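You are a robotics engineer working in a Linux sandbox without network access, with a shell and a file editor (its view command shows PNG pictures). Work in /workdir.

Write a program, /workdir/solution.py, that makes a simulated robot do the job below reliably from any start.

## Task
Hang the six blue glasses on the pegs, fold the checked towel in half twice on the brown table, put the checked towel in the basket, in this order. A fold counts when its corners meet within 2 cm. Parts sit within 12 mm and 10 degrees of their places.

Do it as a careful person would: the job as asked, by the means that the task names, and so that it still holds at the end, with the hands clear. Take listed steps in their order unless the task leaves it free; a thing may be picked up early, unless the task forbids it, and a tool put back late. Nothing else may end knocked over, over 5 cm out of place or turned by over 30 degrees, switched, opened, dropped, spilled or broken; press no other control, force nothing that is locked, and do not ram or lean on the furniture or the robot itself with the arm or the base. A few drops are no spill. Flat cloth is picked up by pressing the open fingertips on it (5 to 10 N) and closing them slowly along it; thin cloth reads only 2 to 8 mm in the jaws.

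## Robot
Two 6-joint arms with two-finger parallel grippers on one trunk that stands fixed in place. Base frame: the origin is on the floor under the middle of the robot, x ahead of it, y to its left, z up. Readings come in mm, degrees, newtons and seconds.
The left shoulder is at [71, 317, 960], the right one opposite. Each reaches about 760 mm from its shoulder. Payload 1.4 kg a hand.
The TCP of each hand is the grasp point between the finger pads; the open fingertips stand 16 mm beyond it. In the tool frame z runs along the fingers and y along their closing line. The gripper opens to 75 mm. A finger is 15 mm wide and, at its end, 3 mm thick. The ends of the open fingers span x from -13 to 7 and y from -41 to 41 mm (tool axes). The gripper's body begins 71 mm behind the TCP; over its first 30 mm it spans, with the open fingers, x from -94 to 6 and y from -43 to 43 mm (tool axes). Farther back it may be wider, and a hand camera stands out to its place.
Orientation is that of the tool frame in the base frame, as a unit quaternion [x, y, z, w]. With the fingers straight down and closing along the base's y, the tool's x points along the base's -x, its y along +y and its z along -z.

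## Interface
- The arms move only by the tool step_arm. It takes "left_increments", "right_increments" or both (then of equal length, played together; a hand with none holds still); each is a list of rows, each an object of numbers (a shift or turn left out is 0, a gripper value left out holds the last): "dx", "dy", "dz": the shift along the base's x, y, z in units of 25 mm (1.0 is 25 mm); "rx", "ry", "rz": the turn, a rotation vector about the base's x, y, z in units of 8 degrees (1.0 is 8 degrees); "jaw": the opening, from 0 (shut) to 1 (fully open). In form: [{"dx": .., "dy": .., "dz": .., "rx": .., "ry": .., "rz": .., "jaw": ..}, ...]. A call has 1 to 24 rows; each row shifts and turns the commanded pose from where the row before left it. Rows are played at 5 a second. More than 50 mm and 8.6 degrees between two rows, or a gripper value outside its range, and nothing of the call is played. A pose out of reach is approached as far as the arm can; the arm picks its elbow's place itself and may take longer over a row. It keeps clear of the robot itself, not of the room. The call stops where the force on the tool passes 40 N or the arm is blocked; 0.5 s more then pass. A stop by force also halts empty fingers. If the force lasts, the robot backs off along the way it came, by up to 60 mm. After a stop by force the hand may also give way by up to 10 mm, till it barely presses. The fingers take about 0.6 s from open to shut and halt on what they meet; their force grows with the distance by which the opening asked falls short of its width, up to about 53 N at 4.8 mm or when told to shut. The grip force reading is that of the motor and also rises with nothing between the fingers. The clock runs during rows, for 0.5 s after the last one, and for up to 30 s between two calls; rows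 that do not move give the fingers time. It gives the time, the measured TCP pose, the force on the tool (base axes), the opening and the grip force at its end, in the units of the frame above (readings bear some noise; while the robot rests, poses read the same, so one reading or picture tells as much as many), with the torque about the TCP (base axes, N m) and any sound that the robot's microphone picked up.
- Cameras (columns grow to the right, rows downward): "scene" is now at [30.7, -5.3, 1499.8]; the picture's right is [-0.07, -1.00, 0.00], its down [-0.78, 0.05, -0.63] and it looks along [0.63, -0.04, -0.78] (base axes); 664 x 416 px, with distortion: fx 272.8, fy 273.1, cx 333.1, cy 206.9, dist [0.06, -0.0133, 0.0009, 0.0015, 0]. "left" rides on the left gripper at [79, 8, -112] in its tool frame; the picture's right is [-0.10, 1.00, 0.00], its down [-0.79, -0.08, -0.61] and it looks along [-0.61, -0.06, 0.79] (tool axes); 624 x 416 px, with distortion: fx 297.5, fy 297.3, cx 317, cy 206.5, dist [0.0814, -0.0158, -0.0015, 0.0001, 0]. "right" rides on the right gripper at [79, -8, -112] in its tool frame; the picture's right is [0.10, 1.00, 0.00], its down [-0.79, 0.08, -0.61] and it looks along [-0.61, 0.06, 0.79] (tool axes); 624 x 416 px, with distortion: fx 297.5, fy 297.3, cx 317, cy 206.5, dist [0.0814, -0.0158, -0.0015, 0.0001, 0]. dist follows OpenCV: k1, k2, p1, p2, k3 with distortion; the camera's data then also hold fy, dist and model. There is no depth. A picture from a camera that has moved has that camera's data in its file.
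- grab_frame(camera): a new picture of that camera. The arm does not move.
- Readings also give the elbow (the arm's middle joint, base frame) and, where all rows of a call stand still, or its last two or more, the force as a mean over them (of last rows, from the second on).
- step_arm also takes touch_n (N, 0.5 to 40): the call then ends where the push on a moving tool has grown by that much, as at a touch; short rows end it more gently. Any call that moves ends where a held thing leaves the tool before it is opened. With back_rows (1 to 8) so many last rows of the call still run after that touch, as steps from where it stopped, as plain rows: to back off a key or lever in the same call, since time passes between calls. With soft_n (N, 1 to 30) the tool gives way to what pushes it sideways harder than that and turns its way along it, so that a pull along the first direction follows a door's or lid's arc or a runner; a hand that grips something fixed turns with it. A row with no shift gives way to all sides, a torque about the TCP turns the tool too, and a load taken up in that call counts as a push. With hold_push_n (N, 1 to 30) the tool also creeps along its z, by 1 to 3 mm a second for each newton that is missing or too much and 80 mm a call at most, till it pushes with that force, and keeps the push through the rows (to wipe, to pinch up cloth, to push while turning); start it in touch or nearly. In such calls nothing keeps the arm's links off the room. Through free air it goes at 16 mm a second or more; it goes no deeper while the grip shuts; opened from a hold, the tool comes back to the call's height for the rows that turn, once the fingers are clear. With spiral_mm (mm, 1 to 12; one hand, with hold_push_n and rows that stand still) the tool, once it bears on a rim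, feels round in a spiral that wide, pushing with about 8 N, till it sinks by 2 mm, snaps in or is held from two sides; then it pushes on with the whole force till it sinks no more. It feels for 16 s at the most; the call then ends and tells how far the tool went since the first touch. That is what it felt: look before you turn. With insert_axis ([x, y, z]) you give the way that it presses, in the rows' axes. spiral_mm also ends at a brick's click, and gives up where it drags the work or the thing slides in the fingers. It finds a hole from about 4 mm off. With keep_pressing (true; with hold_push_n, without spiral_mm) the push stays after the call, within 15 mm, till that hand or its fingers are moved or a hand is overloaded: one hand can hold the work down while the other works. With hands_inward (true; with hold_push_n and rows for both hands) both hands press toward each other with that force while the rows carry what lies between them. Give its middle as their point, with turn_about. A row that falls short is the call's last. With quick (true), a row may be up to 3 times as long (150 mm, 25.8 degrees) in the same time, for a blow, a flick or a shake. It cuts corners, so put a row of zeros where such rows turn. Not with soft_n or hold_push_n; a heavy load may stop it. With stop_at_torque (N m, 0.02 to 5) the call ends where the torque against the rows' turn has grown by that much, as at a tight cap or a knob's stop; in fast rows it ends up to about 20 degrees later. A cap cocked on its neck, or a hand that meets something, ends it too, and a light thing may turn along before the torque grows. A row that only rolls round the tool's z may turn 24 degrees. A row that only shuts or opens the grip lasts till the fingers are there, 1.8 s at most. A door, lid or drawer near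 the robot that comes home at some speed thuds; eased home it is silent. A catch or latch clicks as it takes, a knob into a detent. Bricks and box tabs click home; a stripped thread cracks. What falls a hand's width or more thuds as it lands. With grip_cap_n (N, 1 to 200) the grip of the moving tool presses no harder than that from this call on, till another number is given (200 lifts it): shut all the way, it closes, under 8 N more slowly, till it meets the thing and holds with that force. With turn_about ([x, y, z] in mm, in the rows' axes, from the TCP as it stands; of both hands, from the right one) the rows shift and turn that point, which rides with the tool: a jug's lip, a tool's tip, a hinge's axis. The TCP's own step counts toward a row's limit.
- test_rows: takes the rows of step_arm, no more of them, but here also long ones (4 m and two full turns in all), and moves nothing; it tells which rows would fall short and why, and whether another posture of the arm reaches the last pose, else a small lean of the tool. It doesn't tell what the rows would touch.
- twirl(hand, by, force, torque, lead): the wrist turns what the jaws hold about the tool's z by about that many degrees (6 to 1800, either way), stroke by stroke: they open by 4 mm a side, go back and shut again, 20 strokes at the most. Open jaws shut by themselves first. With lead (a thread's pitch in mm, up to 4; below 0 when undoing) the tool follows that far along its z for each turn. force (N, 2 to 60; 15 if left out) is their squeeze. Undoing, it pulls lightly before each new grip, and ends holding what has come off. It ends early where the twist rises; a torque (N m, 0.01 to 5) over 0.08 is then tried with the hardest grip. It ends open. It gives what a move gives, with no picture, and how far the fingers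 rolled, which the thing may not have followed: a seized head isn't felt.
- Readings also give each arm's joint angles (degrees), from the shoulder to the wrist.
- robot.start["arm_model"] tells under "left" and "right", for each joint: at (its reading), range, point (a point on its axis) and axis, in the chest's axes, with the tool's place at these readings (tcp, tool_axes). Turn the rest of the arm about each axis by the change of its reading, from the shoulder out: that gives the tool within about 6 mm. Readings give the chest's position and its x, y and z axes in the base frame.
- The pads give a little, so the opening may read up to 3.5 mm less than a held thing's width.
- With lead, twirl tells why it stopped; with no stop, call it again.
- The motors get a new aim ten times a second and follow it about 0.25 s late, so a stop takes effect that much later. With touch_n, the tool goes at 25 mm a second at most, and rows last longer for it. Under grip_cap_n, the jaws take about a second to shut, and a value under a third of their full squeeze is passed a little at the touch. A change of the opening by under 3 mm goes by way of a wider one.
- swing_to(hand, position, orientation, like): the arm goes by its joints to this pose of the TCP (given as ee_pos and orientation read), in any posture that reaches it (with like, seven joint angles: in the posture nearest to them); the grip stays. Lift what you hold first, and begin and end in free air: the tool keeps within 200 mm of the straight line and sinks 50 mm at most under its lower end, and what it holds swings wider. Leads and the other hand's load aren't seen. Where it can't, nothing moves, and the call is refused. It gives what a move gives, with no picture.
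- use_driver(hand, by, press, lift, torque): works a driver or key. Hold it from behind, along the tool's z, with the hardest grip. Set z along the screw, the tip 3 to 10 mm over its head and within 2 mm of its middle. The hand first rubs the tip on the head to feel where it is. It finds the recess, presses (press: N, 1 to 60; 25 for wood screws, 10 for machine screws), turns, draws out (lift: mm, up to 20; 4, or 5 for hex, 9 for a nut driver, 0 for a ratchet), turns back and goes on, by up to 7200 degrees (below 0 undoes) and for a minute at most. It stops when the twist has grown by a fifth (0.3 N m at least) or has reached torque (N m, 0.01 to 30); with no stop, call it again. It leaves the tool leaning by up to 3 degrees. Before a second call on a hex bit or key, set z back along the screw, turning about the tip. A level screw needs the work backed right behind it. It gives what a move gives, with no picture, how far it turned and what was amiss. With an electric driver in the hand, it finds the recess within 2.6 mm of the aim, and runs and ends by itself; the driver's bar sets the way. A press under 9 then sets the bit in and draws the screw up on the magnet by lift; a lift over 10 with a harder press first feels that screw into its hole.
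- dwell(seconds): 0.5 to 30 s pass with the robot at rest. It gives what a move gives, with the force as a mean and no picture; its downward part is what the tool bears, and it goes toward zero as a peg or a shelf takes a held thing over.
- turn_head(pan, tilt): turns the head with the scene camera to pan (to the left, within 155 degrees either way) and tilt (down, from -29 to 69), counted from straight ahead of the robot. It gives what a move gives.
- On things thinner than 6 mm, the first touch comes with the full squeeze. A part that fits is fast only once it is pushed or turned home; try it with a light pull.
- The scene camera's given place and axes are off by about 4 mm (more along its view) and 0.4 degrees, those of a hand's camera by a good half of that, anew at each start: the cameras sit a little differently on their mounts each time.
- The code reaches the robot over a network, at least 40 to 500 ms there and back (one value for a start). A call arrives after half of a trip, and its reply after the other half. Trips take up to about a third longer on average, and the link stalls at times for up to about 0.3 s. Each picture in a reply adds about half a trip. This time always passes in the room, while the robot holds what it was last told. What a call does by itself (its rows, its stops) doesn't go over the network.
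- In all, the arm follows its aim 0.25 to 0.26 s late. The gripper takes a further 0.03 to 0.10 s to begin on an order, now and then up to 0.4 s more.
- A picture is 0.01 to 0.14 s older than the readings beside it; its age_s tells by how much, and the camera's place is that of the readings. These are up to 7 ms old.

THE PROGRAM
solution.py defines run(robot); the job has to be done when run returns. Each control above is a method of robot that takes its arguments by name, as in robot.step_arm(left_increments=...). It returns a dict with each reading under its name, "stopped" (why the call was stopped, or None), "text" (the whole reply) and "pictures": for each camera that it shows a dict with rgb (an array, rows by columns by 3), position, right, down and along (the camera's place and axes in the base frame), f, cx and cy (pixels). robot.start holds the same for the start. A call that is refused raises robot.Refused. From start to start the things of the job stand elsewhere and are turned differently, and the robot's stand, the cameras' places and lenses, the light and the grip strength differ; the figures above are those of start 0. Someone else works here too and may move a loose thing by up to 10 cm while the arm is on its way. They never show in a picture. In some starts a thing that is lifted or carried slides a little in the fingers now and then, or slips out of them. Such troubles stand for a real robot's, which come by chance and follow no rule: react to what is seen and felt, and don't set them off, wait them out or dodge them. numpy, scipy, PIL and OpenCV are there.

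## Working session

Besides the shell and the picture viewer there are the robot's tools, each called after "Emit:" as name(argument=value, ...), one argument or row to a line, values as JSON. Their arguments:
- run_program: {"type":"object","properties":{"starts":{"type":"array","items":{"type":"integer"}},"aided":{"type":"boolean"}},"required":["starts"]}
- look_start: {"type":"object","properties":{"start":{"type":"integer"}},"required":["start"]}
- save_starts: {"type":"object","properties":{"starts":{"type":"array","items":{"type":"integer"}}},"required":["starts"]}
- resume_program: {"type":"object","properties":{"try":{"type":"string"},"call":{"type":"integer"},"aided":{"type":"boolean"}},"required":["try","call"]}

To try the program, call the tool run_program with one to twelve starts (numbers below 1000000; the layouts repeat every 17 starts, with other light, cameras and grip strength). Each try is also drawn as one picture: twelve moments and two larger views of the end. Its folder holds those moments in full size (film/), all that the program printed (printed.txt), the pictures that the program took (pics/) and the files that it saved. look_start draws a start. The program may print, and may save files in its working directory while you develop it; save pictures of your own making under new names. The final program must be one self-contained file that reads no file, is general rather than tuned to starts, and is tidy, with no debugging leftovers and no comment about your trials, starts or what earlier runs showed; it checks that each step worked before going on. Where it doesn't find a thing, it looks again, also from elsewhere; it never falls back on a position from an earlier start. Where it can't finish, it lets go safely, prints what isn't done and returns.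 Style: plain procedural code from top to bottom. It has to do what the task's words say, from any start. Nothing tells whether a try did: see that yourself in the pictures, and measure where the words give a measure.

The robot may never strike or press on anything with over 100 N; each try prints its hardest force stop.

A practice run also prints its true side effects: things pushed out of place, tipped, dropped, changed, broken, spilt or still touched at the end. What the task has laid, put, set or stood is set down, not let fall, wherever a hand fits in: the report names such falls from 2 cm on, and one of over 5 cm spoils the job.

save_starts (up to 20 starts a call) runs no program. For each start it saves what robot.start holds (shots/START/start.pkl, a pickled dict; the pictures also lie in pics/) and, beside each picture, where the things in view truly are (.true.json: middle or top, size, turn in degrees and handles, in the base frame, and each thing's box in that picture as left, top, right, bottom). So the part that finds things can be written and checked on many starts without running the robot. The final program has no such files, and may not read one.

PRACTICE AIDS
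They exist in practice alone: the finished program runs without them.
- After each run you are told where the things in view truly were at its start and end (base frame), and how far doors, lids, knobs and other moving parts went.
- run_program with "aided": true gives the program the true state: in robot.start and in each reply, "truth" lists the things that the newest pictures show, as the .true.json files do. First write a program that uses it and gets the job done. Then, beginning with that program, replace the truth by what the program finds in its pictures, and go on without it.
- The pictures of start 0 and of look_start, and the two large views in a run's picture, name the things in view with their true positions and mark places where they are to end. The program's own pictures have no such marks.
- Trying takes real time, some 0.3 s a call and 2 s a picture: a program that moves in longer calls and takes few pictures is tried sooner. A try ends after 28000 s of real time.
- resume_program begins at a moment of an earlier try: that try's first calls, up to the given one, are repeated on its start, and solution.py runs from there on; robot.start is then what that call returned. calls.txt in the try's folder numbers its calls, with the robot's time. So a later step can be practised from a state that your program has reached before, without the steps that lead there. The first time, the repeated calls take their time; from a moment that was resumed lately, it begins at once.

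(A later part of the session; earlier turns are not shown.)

Emit:
run_program(
  starts=[20,21,22,27,37,38,39,44,26,25],
  aided=true,
)

```text
start 20: the program crashed; ended at 242 s after 162 calls; force stops 0; side effects: none; picture: runs/009_start20/film.png
truly, at the start (base frame, mm): blue glass middle [490.0, 521.0, 801.0], turned -86.0 degrees; blue glass middle [496.0, 434.0, 801.0], turned -86.0 degrees; blue glass middle [502.0, 346.0, 801.0], turned -86.0 degrees; blue glass middle [400.0, 515.0, 801.0], turned -86.0 degrees; blue glass middle [406.0, 427.0, 801.0], turned -86.0 degrees; blue glass middle [412.0, 340.0, 801.0], turned -86.0 degrees; checked towel middle [521.0, 118.0, 774.0], its own corners [[510.0, 139.0, 751.0], [525.0, 23.0, 763.0], [530.0, 114.0, 813.0], [509.0, 256.0, 751.0]], 21% lying open; brown table top [695.0, -144.0, 750.0], turned -90.0 degrees; towel basket top [538.0, -289.0, 754.0], turned -66.0 degrees; draining tray middle [451.0, 430.0, 755.0], turned -86.0 degrees
truly, at the end (base frame, mm): blue glass middle [617.0, 535.0, 805.0], turned -153.0 degrees; blue glass middle [615.0, 456.0, 805.0], turned -47.0 degrees; blue glass middle [614.0, 385.0, 805.0], turned -50.0 degrees; blue glass middle [690.0, 534.0, 805.0], turned -86.0 degrees; blue glass middle [689.0, 458.0, 805.0], turned -52.0 degrees; blue glass middle [688.0, 386.0, 805.0], turned -64.0 degrees; checked towel middle [521.0, 118.0, 774.0], its own corners [[510.0, 139.0, 751.0], [525.0, 23.0, 763.0], [530.0, 114.0, 813.0], [509.0, 256.0, 751.0]], 21% lying open; brown table top [695.0, -144.0, 750.0], turned -90.0 degrees; towel basket top [538.0, -289.0, 754.0], turned -66.0 degrees; draining tray middle [451.0, 430.0, 755.0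], turned -86.0 degrees; basket middle [538.0, -289.0, 775.0], turned -66.0 degrees
glasses done
Traceback (most recent call last):
  File "solution.py", line 1312, in run
    spread_towel(4); print('open'); dbg_mark('open')
    ~~~~~~~~~~~~^^^
  File "solution.py", line 1302, in spread_towel
    raise Trouble("the towel does not lie open")
<run_path>.Trouble: the towel does not lie open

During handling of the above exception, another exception occurred:

Traceback (most recent call last):
  File "solution.py", line 1362, in run
    try: _run(Proxy(robot))
         ~~~~^^^^^^^^^^^^^^
  File "solution.py", line 1314, in run
    print(t, lies_open(see_towel())); dbg_mark('end')
             ~~~~~~~~~^^^^^^^^^^^^^
  File "solution.py", line 1152, in lies_open
    corners, filled = square_of(towel)
                      ~~~~~~~~~^^^^^^^
  File "solution.py", line 1146, in square_of
    raise Miss("the towel is not to be seen")
<run_path>.Miss: the towel is not to be seen

start 21: the program crashed; ended at 268 s after 171 calls; force stops 0; side effects: none; picture: runs/009_start21/film.png
truly, at the start (base frame, mm): blue glass middle [458.0, 373.0, 801.0], turned -97.0 degrees; blue glass middle [447.0, 286.0, 801.0], turned -97.0 degrees; blue glass middle [437.0, 199.0, 801.0], turned -97.0 degrees; blue glass middle [368.0, 384.0, 801.0], turned -97.0 degrees; blue glass middle [358.0, 297.0, 801.0], turned -97.0 degrees; blue glass middle [347.0, 210.0, 801.0], turned -97.0 degrees; checked towel middle [471.0, -32.0, 774.0], its own corners [[460.0, -11.0, 751.0], [474.0, -127.0, 763.0], [480.0, -36.0, 813.0], [459.0, 106.0, 751.0]], 21% lying open; brown table top [645.0, -294.0, 750.0], turned -90.0 degrees; towel basket top [440.0, -409.0, 754.0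], turned -89.0 degrees; draining tray middle [403.0, 292.0, 755.0], turned -97.0 degrees; glass stand middle [600.0, 310.0, 787.0], turned -90.0 degrees
truly, at the end (base frame, mm): blue glass middle [564.0, 383.0, 805.0], turned -70.0 degrees; blue glass middle [562.0, 313.0, 805.0], turned -17.0 degrees; blue glass middle [563.0, 233.0, 805.0], turned -42.0 degrees; blue glass middle [636.0, 383.0, 805.0], turned -78.0 degrees; blue glass middle [640.0, 307.0, 805.0], turned -31.0 degrees; blue glass middle [637.0, 236.0, 805.0], turned -53.0 degrees; checked towel middle [471.0, -32.0, 774.0], its own corners [[460.0, -11.0, 751.0], [474.0, -127.0, 763.0], [480.0, -36.0, 813.0], [459.0, 106.0, 751.0]], 21% lying open; brown table top [645.0, -294.0, 750.0], turned -90.0 degrees; towel basket top [440.0, -409.0, 754.0], turned -89.0 degrees; basket middle [440.0, -409.0, 775.0], turned -89.0 degrees; draining tray middle [403.0, 292.0, 755.0], turned -97.0 degrees; glass stand middle [600.0, 310.0, 787.0], turned -90.0 degrees
glasses done
Traceback (most recent call last):
  File "solution.py", line 1312, in run
    spread_towel(4); print('open'); dbg_mark('open')
    ~~~~~~~~~~~~^^^
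  File "solution.py", line 1302, in spread_towel
    raise Trouble("the towel does not lie open")
<run_path>.Trouble: the towel does not lie open

During handling of the above exception, another exception occurred:

Traceback (most recent call last):
  File "solution.py", line 1362, in run
    try: _run(Proxy(robot))
         ~~~~^^^^^^^^^^^^^^
  File "solution.py", line 1314, in run
    print(t, lies_open(see_towel())); dbg_mark('end')
             ~~~~~~~~~^^^^^^^^^^^^^
  File "solution.py", line 1152, in lies_open
    corners, filled = square_of(towel)
                      ~~~~~~~~~^^^^^^^
  File "solution.py", line 1146, in square_of
    raise Miss("the towel is not to be seen")
<run_path>.Miss: the towel is not to be seen

start 22: the program crashed; ended at 277 s after 171 calls; force stops 0; side effects: none; picture: runs/009_start22/film.png
truly, at the start (base frame, mm): blue glass middle [493.0, 536.0, 801.0], turned -87.0 degrees; blue glass middle [497.0, 449.0, 801.0], turned -87.0 degrees; blue glass middle [502.0, 361.0, 801.0], turned -87.0 degrees; blue glass middle [403.0, 532.0, 801.0], turned -87.0 degrees; blue glass middle [408.0, 444.0, 801.0], turned -87.0 degrees; blue glass middle [412.0, 356.0, 801.0], turned -87.0 degrees; checked towel middle [521.0, 118.0, 774.0], its own corners [[510.0, 139.0, 751.0], [525.0, 23.0, 763.0], [530.0, 114.0, 813.0], [509.0, 256.0, 751.0]], 21% lying open; brown table top [695.0, -144.0, 750.0], turned -90.0 degrees; towel basket top [541.0, -297.0, 754.0], turned -89.0 degrees; draining tray middle [452.0, 446.0, 755.0], turned -87.0 degrees
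truly, at the end (base frame, mm): blue glass middle [613.0, 532.0, 805.0], turned -156.0 degrees; blue glass middle [613.0, 383.0, 805.0], turned -77.0 degrees; blue glass middle [612.0, 455.0, 805.0], turned -67.0 degrees; blue glass middle [686.0, 455.0, 805.0], turned -66.0 degrees; blue glass middle [686.0, 386.0, 805.0], turned -89.0 degrees; blue glass middle [688.0, 532.0, 805.0], turned -116.0 degrees; checked towel middle [521.0, 118.0, 774.0], its own corners [[510.0, 139.0, 751.0], [525.0, 23.0, 763.0], [530.0, 114.0, 813.0], [509.0, 256.0, 751.0]], 21% lying open; brown table top [695.0, -144.0, 750.0], turned -90.0 degrees; towel basket top [541.0, -297.0, 754.0], turned -89.0 degrees; draining tray middle [452.0, 446.0, 755.0], turned -87.0 degrees; basket middle [541.0, -297.0, 775.0], turned -89.0 degrees
glasses done
Traceback (most recent call last):
  File "solution.py", line 1312, in run
    spread_towel(4); print('open'); dbg_mark('open')
    ~~~~~~~~~~~~^^^
  File "solution.py", line 1302, in spread_towel
    raise Trouble("the towel does not lie open")
<run_path>.Trouble: the towel does not lie open

During handling of the above exception, another exception occurred:

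Traceback (most recent call last):
  File "solution.py", line 1362, in run
    try: _run(Proxy(robot))
         ~~~~^^^^^^^^^^^^^^
  File "solution.py", line 1314, in run
    print(t, lies_open(see_towel())); dbg_mark('end')
             ~~~~~~~~~^^^^^^^^^^^^^
  File "solution.py", line 1152, in lies_open
    corners, filled = square_of(towel)
                      ~~~~~~~~~^^^^^^^
  File "solution.py", line 1146, in square_of
    raise Miss("the towel is not to be seen")
<run_path>.Miss: the towel is not to be seen

start 27: the program crashed; ended at 429 s after 223 calls; force stops 0; side effects: none; picture: runs/009_start27/film.png
truly, at the start (base frame, mm): blue glass middle [491.0, 435.0, 801.0], turned -86.0 degrees; blue glass middle [497.0, 347.0, 801.0], turned -86.0 degrees; blue glass middle [503.0, 260.0, 801.0], turned -86.0 degrees; blue glass middle [401.0, 429.0, 801.0], turned -86.0 degrees; blue glass middle [407.0, 341.0, 801.0], turned -86.0 degrees; blue glass middle [413.0, 254.0, 801.0], turned -86.0 degrees; checked towel middle [521.0, 18.0, 774.0], its own corners [[510.0, 39.0, 751.0], [524.0, -77.0, 763.0], [530.0, 14.0, 813.0], [509.0, 156.0, 751.0]], 21% lying open; brown table top [695.0, -244.0, 750.0], turned -90.0 degrees; towel basket top [529.0, -326.0, 754.0], turned -68.0 degrees; draining tray middle [452.0, 344.0, 755.0], turned -86.0 degrees; glass stand middle [650.0, 360.0, 787.0], turned -90.0 degrees; basket middle [529.0, -326.0, 775.0], turned -68.0 degrees
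truly, at the end (base frame, mm): blue glass middle [616.0, 355.0, 805.0], turned -66.0 degrees; blue glass middle [612.0, 427.0, 805.0], turned -79.0 degrees; blue glass middle [565.0, 133.0, 778.0], turned 4.0 degrees; blue glass middle [690.0, 433.0, 805.0], turned -95.0 degrees; blue glass middle [690.0, 357.0, 805.0], turned -53.0 degrees; blue glass middle [689.0, 285.0, 805.0], turned -65.0 degrees; checked towel middle [521.0, 18.0, 773.0], its own corners [[510.0, 39.0, 751.0], [524.0, -77.0, 763.0], [530.0, 15.0, 812.0], [507.0, 155.0, 751.0]], 21% lying open; brown table top [695.0, -244.0, 750.0], turned -90.0 degrees; towel basket top [529.0, -326.0, 754.0], turned -68.0 degrees; draining tray middle [452.0, 344.0, 755.0], turned -86.0 degrees; basket middle [529.0, -326.0, 775.0], turned -68.0 degrees
not all glasses hang on their pegs
Traceback (most recent call last):
  File "solution.py", line 1312, in run
    spread_towel(4); print('open'); dbg_mark('open')
    ~~~~~~~~~~~~^^^
  File "solution.py", line 1302, in spread_towel
    raise Trouble("the towel does not lie open")
<run_path>.Trouble: the towel does not lie open

During handling of the above exception, another exception occurred:

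Traceback (most recent call last):
  File "solution.py", line 1362, in run
    try: _run(Proxy(robot))
         ~~~~^^^^^^^^^^^^^^
  File "solution.py", line 1314, in run
    print(t, lies_open(see_towel())); dbg_mark('end')
             ~~~~~~~~~^^^^^^^^^^^^^
  File "solution.py", line 1152, in lies_open
    corners, filled = square_of(towel)
                      ~~~~~~~~~^^^^^^^
  File "solution.py", line 1146, in square_of
    raise Miss("the towel is not to be seen")
<run_path>.Miss: the towel is not to be seen

start 37: the program crashed; ended at 275 s after 161 calls; force stops 0; side effects: none; picture: runs/009_start37/film.png
truly, at the start (base frame, mm): blue glass middle [490.0, 521.0, 801.0], turned -86.0 degrees; blue glass middle [496.0, 434.0, 801.0], turned -86.0 degrees; blue glass middle [502.0, 346.0, 801.0], turned -86.0 degrees; blue glass middle [400.0, 515.0, 801.0], turned -86.0 degrees; blue glass middle [406.0, 427.0, 801.0], turned -86.0 degrees; blue glass middle [412.0, 340.0, 801.0], turned -86.0 degrees; checked towel middle [521.0, 118.0, 774.0], its own corners [[510.0, 139.0, 751.0], [525.0, 23.0, 763.0], [530.0, 114.0, 813.0], [509.0, 256.0, 751.0]], 21% lying open; brown table top [695.0, -144.0, 750.0], turned -90.0 degrees; towel basket top [538.0, -289.0, 754.0], turned -66.0 degrees; draining tray middle [451.0, 430.0, 755.0], turned -86.0 degrees
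truly, at the end (base frame, mm): blue glass middle [618.0, 534.0, 805.0], turned -153.0 degrees; blue glass middle [614.0, 456.0, 805.0], turned -46.0 degrees; blue glass middle [615.0, 386.0, 805.0], turned -51.0 degrees; blue glass middle [690.0, 533.0, 805.0], turned -86.0 degrees; blue glass middle [689.0, 456.0, 805.0], turned -53.0 degrees; blue glass middle [689.0, 389.0, 805.0], turned -66.0 degrees; checked towel middle [521.0, 118.0, 774.0], its own corners [[510.0, 139.0, 751.0], [525.0, 23.0, 763.0], [530.0, 114.0, 813.0], [509.0, 256.0, 751.0]], 21% lying open; brown table top [695.0, -144.0, 750.0], turned -90.0 degrees; towel basket top [538.0, -289.0, 754.0], turned -66.0 degrees; draining tray middle [451.0, 430.0, 755.0], turned -86.0 degrees; basket middle [538.0, -289.0, 775.0], turned -66.0 degrees
glasses done
Traceback (most recent call last):
  File "solution.py", line 1312, in run
    spread_towel(4); print('open'); dbg_mark('open')
    ~~~~~~~~~~~~^^^
  File "solution.py", line 1302, in spread_towel
    raise Trouble("the towel does not lie open")
<run_path>.Trouble: the towel does not lie open

During handling of the above exception, another exception occurred:

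Traceback (most recent call last):
  File "solution.py", line 1362, in run
    try: _run(Proxy(robot))
         ~~~~^^^^^^^^^^^^^^
  File "solution.py", line 1314, in run
    print(t, lies_open(see_towel())); dbg_mark('end')
             ~~~~~~~~~^^^^^^^^^^^^^
  File "solution.py", line 1152, in lies_open
    corners, filled = square_of(towel)
                      ~~~~~~~~~^^^^^^^
  File "solution.py", line 1146, in square_of
    raise Miss("the towel is not to be seen")
<run_path>.Miss: the towel is not to be seen

start 38: the program crashed; ended at 262 s after 171 calls; force stops 0; side effects: none; picture: runs/009_start38/film.png
truly, at the start (base frame, mm): blue glass middle [458.0, 373.0, 801.0], turned -97.0 degrees; blue glass middle [447.0, 286.0, 801.0], turned -97.0 degrees; blue glass middle [437.0, 199.0, 801.0], turned -97.0 degrees; blue glass middle [368.0, 384.0, 801.0], turned -97.0 degrees; blue glass middle [358.0, 297.0, 801.0], turned -97.0 degrees; blue glass middle [347.0, 210.0, 801.0], turned -97.0 degrees; checked towel middle [471.0, -32.0, 774.0], its own corners [[460.0, -11.0, 751.0], [474.0, -127.0, 763.0], [480.0, -36.0, 813.0], [459.0, 106.0, 751.0]], 21% lying open; towel basket top [440.0, -409.0, 754.0], turned -89.0 degrees; draining tray middle [403.0, 292.0, 755.0], turned -97.0 degrees; basket middle [440.0, -409.0, 775.0], turned -89.0 degrees
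truly, at the end (base frame, mm): blue glass middle [564.0, 382.0, 805.0], turned -111.0 degrees; blue glass middle [563.0, 312.0, 805.0], turned -18.0 degrees; blue glass middle [565.0, 235.0, 805.0], turned -42.0 degrees; blue glass middle [637.0, 382.0, 805.0], turned -78.0 degrees; blue glass middle [635.0, 239.0, 805.0], turned -74.0 degrees; blue glass middle [636.0, 310.0, 805.0], turned -91.0 degrees; checked towel middle [471.0, -32.0, 774.0], its own corners [[460.0, -11.0, 751.0], [474.0, -127.0, 763.0], [480.0, -36.0, 813.0], [459.0, 106.0, 751.0]], 21% lying open; brown table top [645.0, -294.0, 750.0], turned -90.0 degrees; towel basket top [440.0, -409.0, 754.0], turned -89.0 degrees; basket middle [440.0, -409.0, 775.0], turned -89.0 degrees; draining tray middle [403.0, 292.0, 755.0], turned -97.0 degrees; glass stand middle [600.0, 310.0, 787.0], turned -90.0 degrees
glasses done
Traceback (most recent call last):
  File "solution.py", line 1312, in run
    spread_towel(4); print('open'); dbg_mark('open')
    ~~~~~~~~~~~~^^^
  File "solution.py", line 1302, in spread_towel
    raise Trouble("the towel does not lie open")
<run_path>.Trouble: the towel does not lie open

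During handling of the above exception, another exception occurred:

Traceback (most recent call last):
  File "solution.py", line 1362, in run
    try: _run(Proxy(robot))
         ~~~~^^^^^^^^^^^^^^
  File "solution.py", line 1314, in run
    print(t, lies_open(see_towel())); dbg_mark('end')
             ~~~~~~~~~^^^^^^^^^^^^^
  File "solution.py", line 1152, in lies_open
    corners, filled = square_of(towel)
                      ~~~~~~~~~^^^^^^^
  File "solution.py", line 1146, in square_of
    raise Miss("the towel is not to be seen")
<run_path>.Miss: the towel is not to be seen

start 39: the program crashed; ended at 235 s after 162 calls; force stops 0; side effects: none; picture: runs/009_start39/film.png
truly, at the start (base frame, mm): blue glass middle [493.0, 536.0, 801.0], turned -87.0 degrees; blue glass middle [497.0, 449.0, 801.0], turned -87.0 degrees; blue glass middle [502.0, 361.0, 801.0], turned -87.0 degrees; blue glass middle [403.0, 532.0, 801.0], turned -87.0 degrees; blue glass middle [408.0, 444.0, 801.0], turned -87.0 degrees; blue glass middle [412.0, 356.0, 801.0], turned -87.0 degrees; checked towel middle [521.0, 118.0, 774.0], its own corners [[510.0, 139.0, 751.0], [525.0, 23.0, 763.0], [530.0, 114.0, 813.0], [509.0, 256.0, 751.0]], 21% lying open; brown table top [695.0, -144.0, 750.0], turned -90.0 degrees; towel basket top [541.0, -297.0, 754.0], turned -89.0 degrees; draining tray middle [452.0, 446.0, 755.0], turned -87.0 degrees
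truly, at the end (base frame, mm): blue glass middle [611.0, 532.0, 805.0], turned -156.0 degrees; blue glass middle [612.0, 383.0, 805.0], turned -65.0 degrees; blue glass middle [612.0, 455.0, 805.0], turned -67.0 degrees; blue glass middle [686.0, 456.0, 805.0], turned -129.0 degrees; blue glass middle [685.0, 384.0, 805.0], turned -93.0 degrees; blue glass middle [684.0, 532.0, 805.0], turned -116.0 degrees; checked towel middle [521.0, 118.0, 774.0], its own corners [[510.0, 139.0, 751.0], [525.0, 23.0, 763.0], [530.0, 114.0, 813.0], [509.0, 256.0, 751.0]], 21% lying open; brown table top [695.0, -144.0, 750.0], turned -90.0 degrees; towel basket top [541.0, -297.0, 754.0], turned -89.0 degrees; draining tray middle [453.0, 446.0, 755.0], turned -87.0 degrees; basket middle [541.0, -297.0, 775.0], turned -89.0 degrees
glasses done
Traceback (most recent call last):
  File "solution.py", line 1312, in run
    spread_towel(4); print('open'); dbg_mark('open')
    ~~~~~~~~~~~~^^^
  File "solution.py", line 1302, in spread_towel
    raise Trouble("the towel does not lie open")
<run_path>.Trouble: the towel does not lie open

During handling of the above exception, another exception occurred:

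Traceback (most recent call last):
  File "solution.py", line 1362, in run
    try: _run(Proxy(robot))
         ~~~~^^^^^^^^^^^^^^
  File "solution.py", line 1314, in run
    print(t, lies_open(see_towel())); dbg_mark('end')
             ~~~~~~~~~^^^^^^^^^^^^^
  File "solution.py", line 1152, in lies_open
    corners, filled = square_of(towel)
                      ~~~~~~~~~^^^^^^^
  File "solution.py", line 1146, in square_of
    raise Miss("the towel is not to be seen")
<run_path>.Miss: the towel is not to be seen

start 44: the program crashed; ended at 258 s after 163 calls; force stops 0; side effects: none; picture: runs/009_start44/film.png
truly, at the start (base frame, mm): blue glass middle [491.0, 435.0, 801.0], turned -86.0 degrees; blue glass middle [497.0, 347.0, 801.0], turned -86.0 degrees; blue glass middle [503.0, 260.0, 801.0], turned -86.0 degrees; blue glass middle [401.0, 429.0, 801.0], turned -86.0 degrees; blue glass middle [407.0, 341.0, 801.0], turned -86.0 degrees; blue glass middle [413.0, 254.0, 801.0], turned -86.0 degrees; checked towel middle [521.0, 18.0, 774.0], its own corners [[510.0, 39.0, 751.0], [524.0, -77.0, 763.0], [530.0, 14.0, 813.0], [509.0, 156.0, 751.0]], 21% lying open; brown table top [695.0, -244.0, 750.0], turned -90.0 degrees; towel basket top [529.0, -326.0, 754.0], turned -68.0 degrees; draining tray middle [452.0, 344.0, 755.0], turned -86.0 degrees
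truly, at the end (base frame, mm): blue glass middle [618.0, 435.0, 805.0], turned -63.0 degrees; blue glass middle [616.0, 355.0, 805.0], turned -34.0 degrees; blue glass middle [616.0, 283.0, 805.0], turned -51.0 degrees; blue glass middle [690.0, 434.0, 805.0], turned -66.0 degrees; blue glass middle [689.0, 356.0, 805.0], turned -50.0 degrees; blue glass middle [688.0, 287.0, 805.0], turned -60.0 degrees; checked towel middle [521.0, 18.0, 774.0], its own corners [[510.0, 39.0, 751.0], [524.0, -77.0, 763.0], [530.0, 14.0, 813.0], [509.0, 156.0, 751.0]], 21% lying open; brown table top [695.0, -244.0, 750.0], turned -90.0 degrees; towel basket top [529.0, -326.0, 754.0], turned -68.0 degrees; draining tray middle [452.0, 344.0, 755.0], turned -86.0 degrees; basket middle [529.0, -326.0, 775.0], turned -68.0 degrees
glasses done
Traceback (most recent call last):
  File "solution.py", line 1312, in run
    spread_towel(4); print('open'); dbg_mark('open')
    ~~~~~~~~~~~~^^^
  File "solution.py", line 1302, in spread_towel
    raise Trouble("the towel does not lie open")
<run_path>.Trouble: the towel does not lie open

During handling of the above exception, another exception occurred:

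Traceback (most recent call last):
  File "solution.py", line 1362, in run
    try: _run(Proxy(robot))
         ~~~~^^^^^^^^^^^^^^
  File "solution.py", line 1314, in run
    print(t, lies_open(see_towel())); dbg_mark('end')
             ~~~~~~~~~^^^^^^^^^^^^^
  File "solution.py", line 1152, in lies_open
    corners, filled = square_of(towel)
                      ~~~~~~~~~^^^^^^^
  File "solution.py", line 1146, in square_of
    raise Miss("the towel is not to be seen")
<run_path>.Miss: the towel is not to be seen

start 26: the program crashed; ended at 408 s after 256 calls; force stops 0; side effects: none; picture: runs/009_start26/film.png
truly, at the start (base frame, mm): 
truly, at the end (base frame, mm): blue glass middle [354.0, 468.0, 801.0], turned -94.0 degrees; blue glass middle [349.0, 381.0, 801.0], turned -94.0 degrees; blue glass middle [536.0, 486.0, 805.0], turned -117.0 degrees; blue glass middle [537.0, 405.0, 805.0], turned -91.0 degrees; blue glass middle [253.0, 298.0, 801.0], turned -94.0 degrees; checked towel middle [424.0, 8.0, 755.0], its own corners [[283.0, -108.0, 774.0], [536.0, -103.0, 756.0], [528.0, 148.0, 753.0], [309.0, 89.0, 760.0]], 70% lying open; brown table top [546.0, -193.0, 750.0], turned -90.0 degrees; towel basket top [380.0, -276.0, 754.0], turned -95.0 degrees; large soup plate middle [790.0, 60.0, 769.0], turned 160.0 degrees; basket middle [380.0, -276.0, 775.0], turned -95.0 degrees; large soup plate middle [784.0, -276.0, 777.0], turned 40.0 degrees; large soup plate middle [784.0, -276.0, 769.0], turned -80.0 degrees; microfibre cloth middle [627.0, -421.0, 767.0], its own corners [[519.0, -388.0, 756.0], [626.0, -423.0, 753.0], [676.0, -463.0, 753.0], [629.0, -425.0, 791.0]], 31% lying open
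aceback (most recent call last):
  File "solution.py", line 1298, in spread_towel
    spread_once(towel)
    ~~~~~~~~~~~^^^^^^^
  File "solution.py", line 1282, in spread_once
    lay_out(*lift_and_stretch(chosen))
             ~~~~~~~~~~~~~~~~^^^^^^^^
  File "solution.py", line 1254, in lift_and_stretch
    move_through(*stages, step=28, rest=1)
    ~~~~~~~~~~~~^^^^^^^^^^^^^^^^^^^^^^^^^^
  File "solution.py", line 1232, in move_through
    travel({hand: [stage[hand] for stage in stages] for hand in stages[0]}, **options)
    ~~~~~~^^^^^^^^^^^^^^^^^^^^^^^^^^^^^^^^^^^^^^^^^^^^^^^^^^^^^^^^^^^^^^^^^^^^^^^^^^^^
  File "solution.py", line 297, in travel
    follow({hand: path + path[-1:] * rest for hand, path in paths.items()}, jaws, **options)
    ~~~~~~^^^^^^^^^^^^^^^^^^^^^^^^^^^^^^^^^^^^^^^^^^^^^^^^^^^^^^^^^^^^^^^^^^^^^^^^^^^^^^^^^^
  File "solution.py", line 279, in follow
    send(*fit_rows(targets, jaws), **options)
    ~~~~^^^^^^^^^^^^^^^^^^^^^^^^^^^^^^^^^^^^^
  File "solution.py", line 237, in send
    raise Miss(bot.now["stopped"] or "an arm fell short of its pose")
<run_path>.Miss: an arm fell short of its pose

During handling of the above exception, another exception occurred:

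Traceback (most recent call last):
  File "solution.py", line 1362, in run
    try: _run(Proxy(robot))
         ~~~~^^^^^^^^^^^^^^
  File "solution.py", line 1312, in run
    spread_towel(4); print('open'); dbg_mark('open')
    ~~~~~~~~~~~~^^^
  File "solution.py", line 1301, in spread_towel
    let_go(HANDS)
    ~~~~~~^^^^^^^
  File "solution.py", line 1137, in let_go
    travel({hand: [leaned(hand, *raised(bot.arm[hand].aim, 60))] for hand in hands}, step=30)
    ~~~~~~^^^^^^^^^^^^^^^^^^^^^^^^^^^^^^^^^^^^^^^^^^^^^^^^^^^^^^^^^^^^^^^^^^^^^^^^^^^^^^^^^^^
  File "solution.py", line 297, in travel
    follow({hand: path + path[-1:] * rest for hand, path in paths.items()}, jaws, **options)
    ~~~~~~^^^^^^^^^^^^^^^^^^^^^^^^^^^^^^^^^^^^^^^^^^^^^^^^^^^^^^^^^^^^^^^^^^^^^^^^^^^^^^^^^^
  File "solution.py", line 279, in follow
    send(*fit_rows(targets, jaws), **options)
    ~~~~^^^^^^^^^^^^^^^^^^^^^^^^^^^^^^^^^^^^^
  File "solution.py", line 237, in send
    raise Miss(bot.now["stopped"] or "an arm fell short of its pose")
<run_path>.Miss: an arm fell short of its pose

start 25: the program crashed; ended at 248 s after 160 calls; force stops 0; side effects: none; picture: runs/009_start25/film.png
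truly, at the start (base frame, mm): 
truly, at the end (base frame, mm): blue glass middle [514.0, 586.0, 805.0], turned -120.0 degrees; blue glass middle [514.0, 508.0, 805.0], turned -92.0 degrees; blue glass middle [518.0, 435.0, 805.0], turned -66.0 degrees; blue glass middle [588.0, 580.0, 805.0], turned -116.0 degrees; blue glass middle [590.0, 507.0, 805.0], turned -87.0 degrees; blue glass middle [591.0, 437.0, 805.0], turned -61.0 degrees; checked towel middle [421.0, 168.0, 774.0], its own corners [[410.0, 189.0, 751.0], [425.0, 73.0, 763.0], [430.0, 164.0, 813.0], [409.0, 306.0, 751.0]], 21% lying open; brown table top [595.0, -94.0, 750.0], turned -90.0 degrees; towel basket top [389.0, -245.0, 754.0], turned -90.0 degrees; draining tray middle [355.0, 498.0, 755.0], turned -95.0 degrees; basket middle [389.0, -245.0, 775.0], turned -90.0 degrees; tumbler middle [560.0, -475.0, 796.0], turned -90.0 degrees; glass stand middle [550.0, 510.0, 787.0], turned -90.0 degrees; tumbler middle [572.0, -568.0, 796.0], turned -90.0 degrees
glasses done
Traceback (most recent call last):
  File "solution.py", line 1312, in run
    spread_towel(4); print('open'); dbg_mark('open')
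    ~~~~~~~~~~~~^^^
  File "solution.py", line 1302, in spread_towel
    raise Trouble("the towel does not lie open")
<run_path>.Trouble: the towel does not lie open

During handling of the above exception, another exception occurred:

Traceback (most recent call last):
  File "solution.py", line 1362, in run
    try: _run(Proxy(robot))
         ~~~~^^^^^^^^^^^^^^
  File "solution.py", line 1314, in run
    print(t, lies_open(see_towel())); dbg_mark('end')
             ~~~~~~~~~^^^^^^^^^^^^^
  File "solution.py", line 1152, in lies_open
    corners, filled = square_of(towel)
                      ~~~~~~~~~^^^^^^^
  File "solution.py", line 1146, in square_of
    raise Miss("the towel is not to be seen")
<run_path>.Miss: the towel is not to be seen
```

```bash
cd /workdir; grep -H "^lane" runs/009_*/log.txt | sed 's/np.float64//g; s/runs.//; s/.log.txt//'; grep -H "MISS\|PUT" runs/009_*/log.txt | grep -v "towel is not to" | sed 's/runs.//; s/.log.txt//' | cut -c1-110 | uniq -c; grep -m2 -B1 "out of reach" runs/009_start26/log.txt | cut -c1-260; grep -B8 -A3 -m1 "MISS" runs/009_start27/log.txt | sed 's/ rot\[[^]]*\] held\[[^]]*\]//' | cut -c1-220; grep -h END runs/009*/log.txt | tr '\n' ' '
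```

```text
009_start20:lane 314.0 344.0 ((-120.0), (16.0))
009_start21:lane 260.0 320.0 ((-285.0), (-137.0))
009_start22:lane 317.0 347.0 ((-168.0), (13.0))
009_start25:lane 212.0 320.0 ((-114.0), (67.0))
009_start26:lane 191.0 320.0 ((-141.0), (241.0))
009_start27:lane 311.0 341.0 ((-162.0), (-86.0))
009_start37:lane 314.0 344.0 ((-120.0), (22.0))
009_start38:lane 257.0 320.0 ((-288.0), (-140.0))
009_start39:lane 314.0 344.0 ((-171.0), (13.0))
009_start44:lane 314.0 344.0 ((-162.0), (-83.0))
      1 009_start21:MISS the glass is not in the fingers
      1 009_start22:MISS stopped in row 4 (left hand): the held thing left the tool; the commanded pose is now the mea
     15 009_start26:MISS an arm fell short of its pose
      2 009_start27:MISS the glass is not in the fingers
      1 009_start27:MISS the glass is not where it was
      2 009_start27:MISS the glass is not in the fingers
      1 009_start27:MISS the glass is not where it was
      1 009_start27:MISS the glass is not in the fingers
      1 009_start27:MISS the glass is not where it was
      3 009_start27:MISS the glass is not in the fingers
      1 009_start38:MISS the glass is not in the fingers
glass [254.3 298.8 754. ] [-1.6 -0.1  0. ] 0.84
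   [72] t=112.7 real=184  left hand out of reach, approached as far as the arm can: row 3 (row 3: the arm would meet the robot's body; s l:[249.8 295.7 869.7] off[-1.8 -3.  20.9] rot[-0.7  0.3  0.4] held[ 0.   3.2  4.7 -7.2 -0.2  0.1] F[3.1, 1.8, 3.3] w68.6/0.
--
glass [254.3 298.8 754. ] [-1.9 -0.3  0. ] 0.84
   [79] t=123.0 real=198  left hand out of reach, approached as far as the arm can: row 3 (row 3: the arm would meet the robot's body; s l:[251.1 296.9 870.2] off[-0.2 -1.6 21.4] rot[-0.5 -0.2  0.3] held[ 0.3  3.4  4.7 -6.9 -0.3  0.4] F[6.0, 0.6, 4.9] w68.6/0.
scene: stand [640.1 361.1   0.3] 0.64 taken [1, 2, 3, 4, 5] loose [[536.0, 132.0]]
plan 16.0 6.08 30 0 [535.9 132.4 754. ]
   [124] t=228.4 real=325   l:[514.5 139.5 915.9] off[ 2.3 -1.2  0.9] F[-5.3, 2.4, -1.5] w68.8/0.0
   [125] look left [[510, 39, 751], [524, -77, 763], [530, 15, 812], [507, 155, 751]] 0.21 824.0
glass [535.9 132.4 754. ] [15.   4.3  0. ] 0.63
   [126] t=231.1 real=328   l:[555.3 133.3 847.9] off[-1.3 -1.4 -1.6] F[0.3, -0.3, 0.7] w68.8/0.1
   [127] t=233.2 real=330   l:[558.  133.5 805.8] off[ 1.4 -1.3  1.3] F[0.3, -1.1, 1.8] w68.8/0.0
   [128] t=235.5 real=332   l:[557.6 133.2 804.3] off[ 1.  -1.5 -0.1] F[-0.4, 0.3, 0.4] w0.0/42.9
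MISS the glass is not in the fingers
   [129] t=237.4 real=333   l:[556.9 132.5 804.2] off[ 0.3 -2.2 -0.3] F[0.9, 0.2, 1.0] w68.6/0.1
   [130] t=241.7 real=338   l:[ 250.2  427.9 1002.4] off[ 0.2 -2.1  2.4] F[0.1, 0.3, -2.7] w68.6/0.0
   [131] look scene [[510, 39, 751], [524, -77, 763], [530, 15, 812], [507, 155, 751]] 0.21 824.0
END real 374.76 END real 388.05 END real 388.35 END real 393.17 END real 739.79 END real 516.03 END real 385.37 END real 407.27 END real 366.13 END real 397.69 
```

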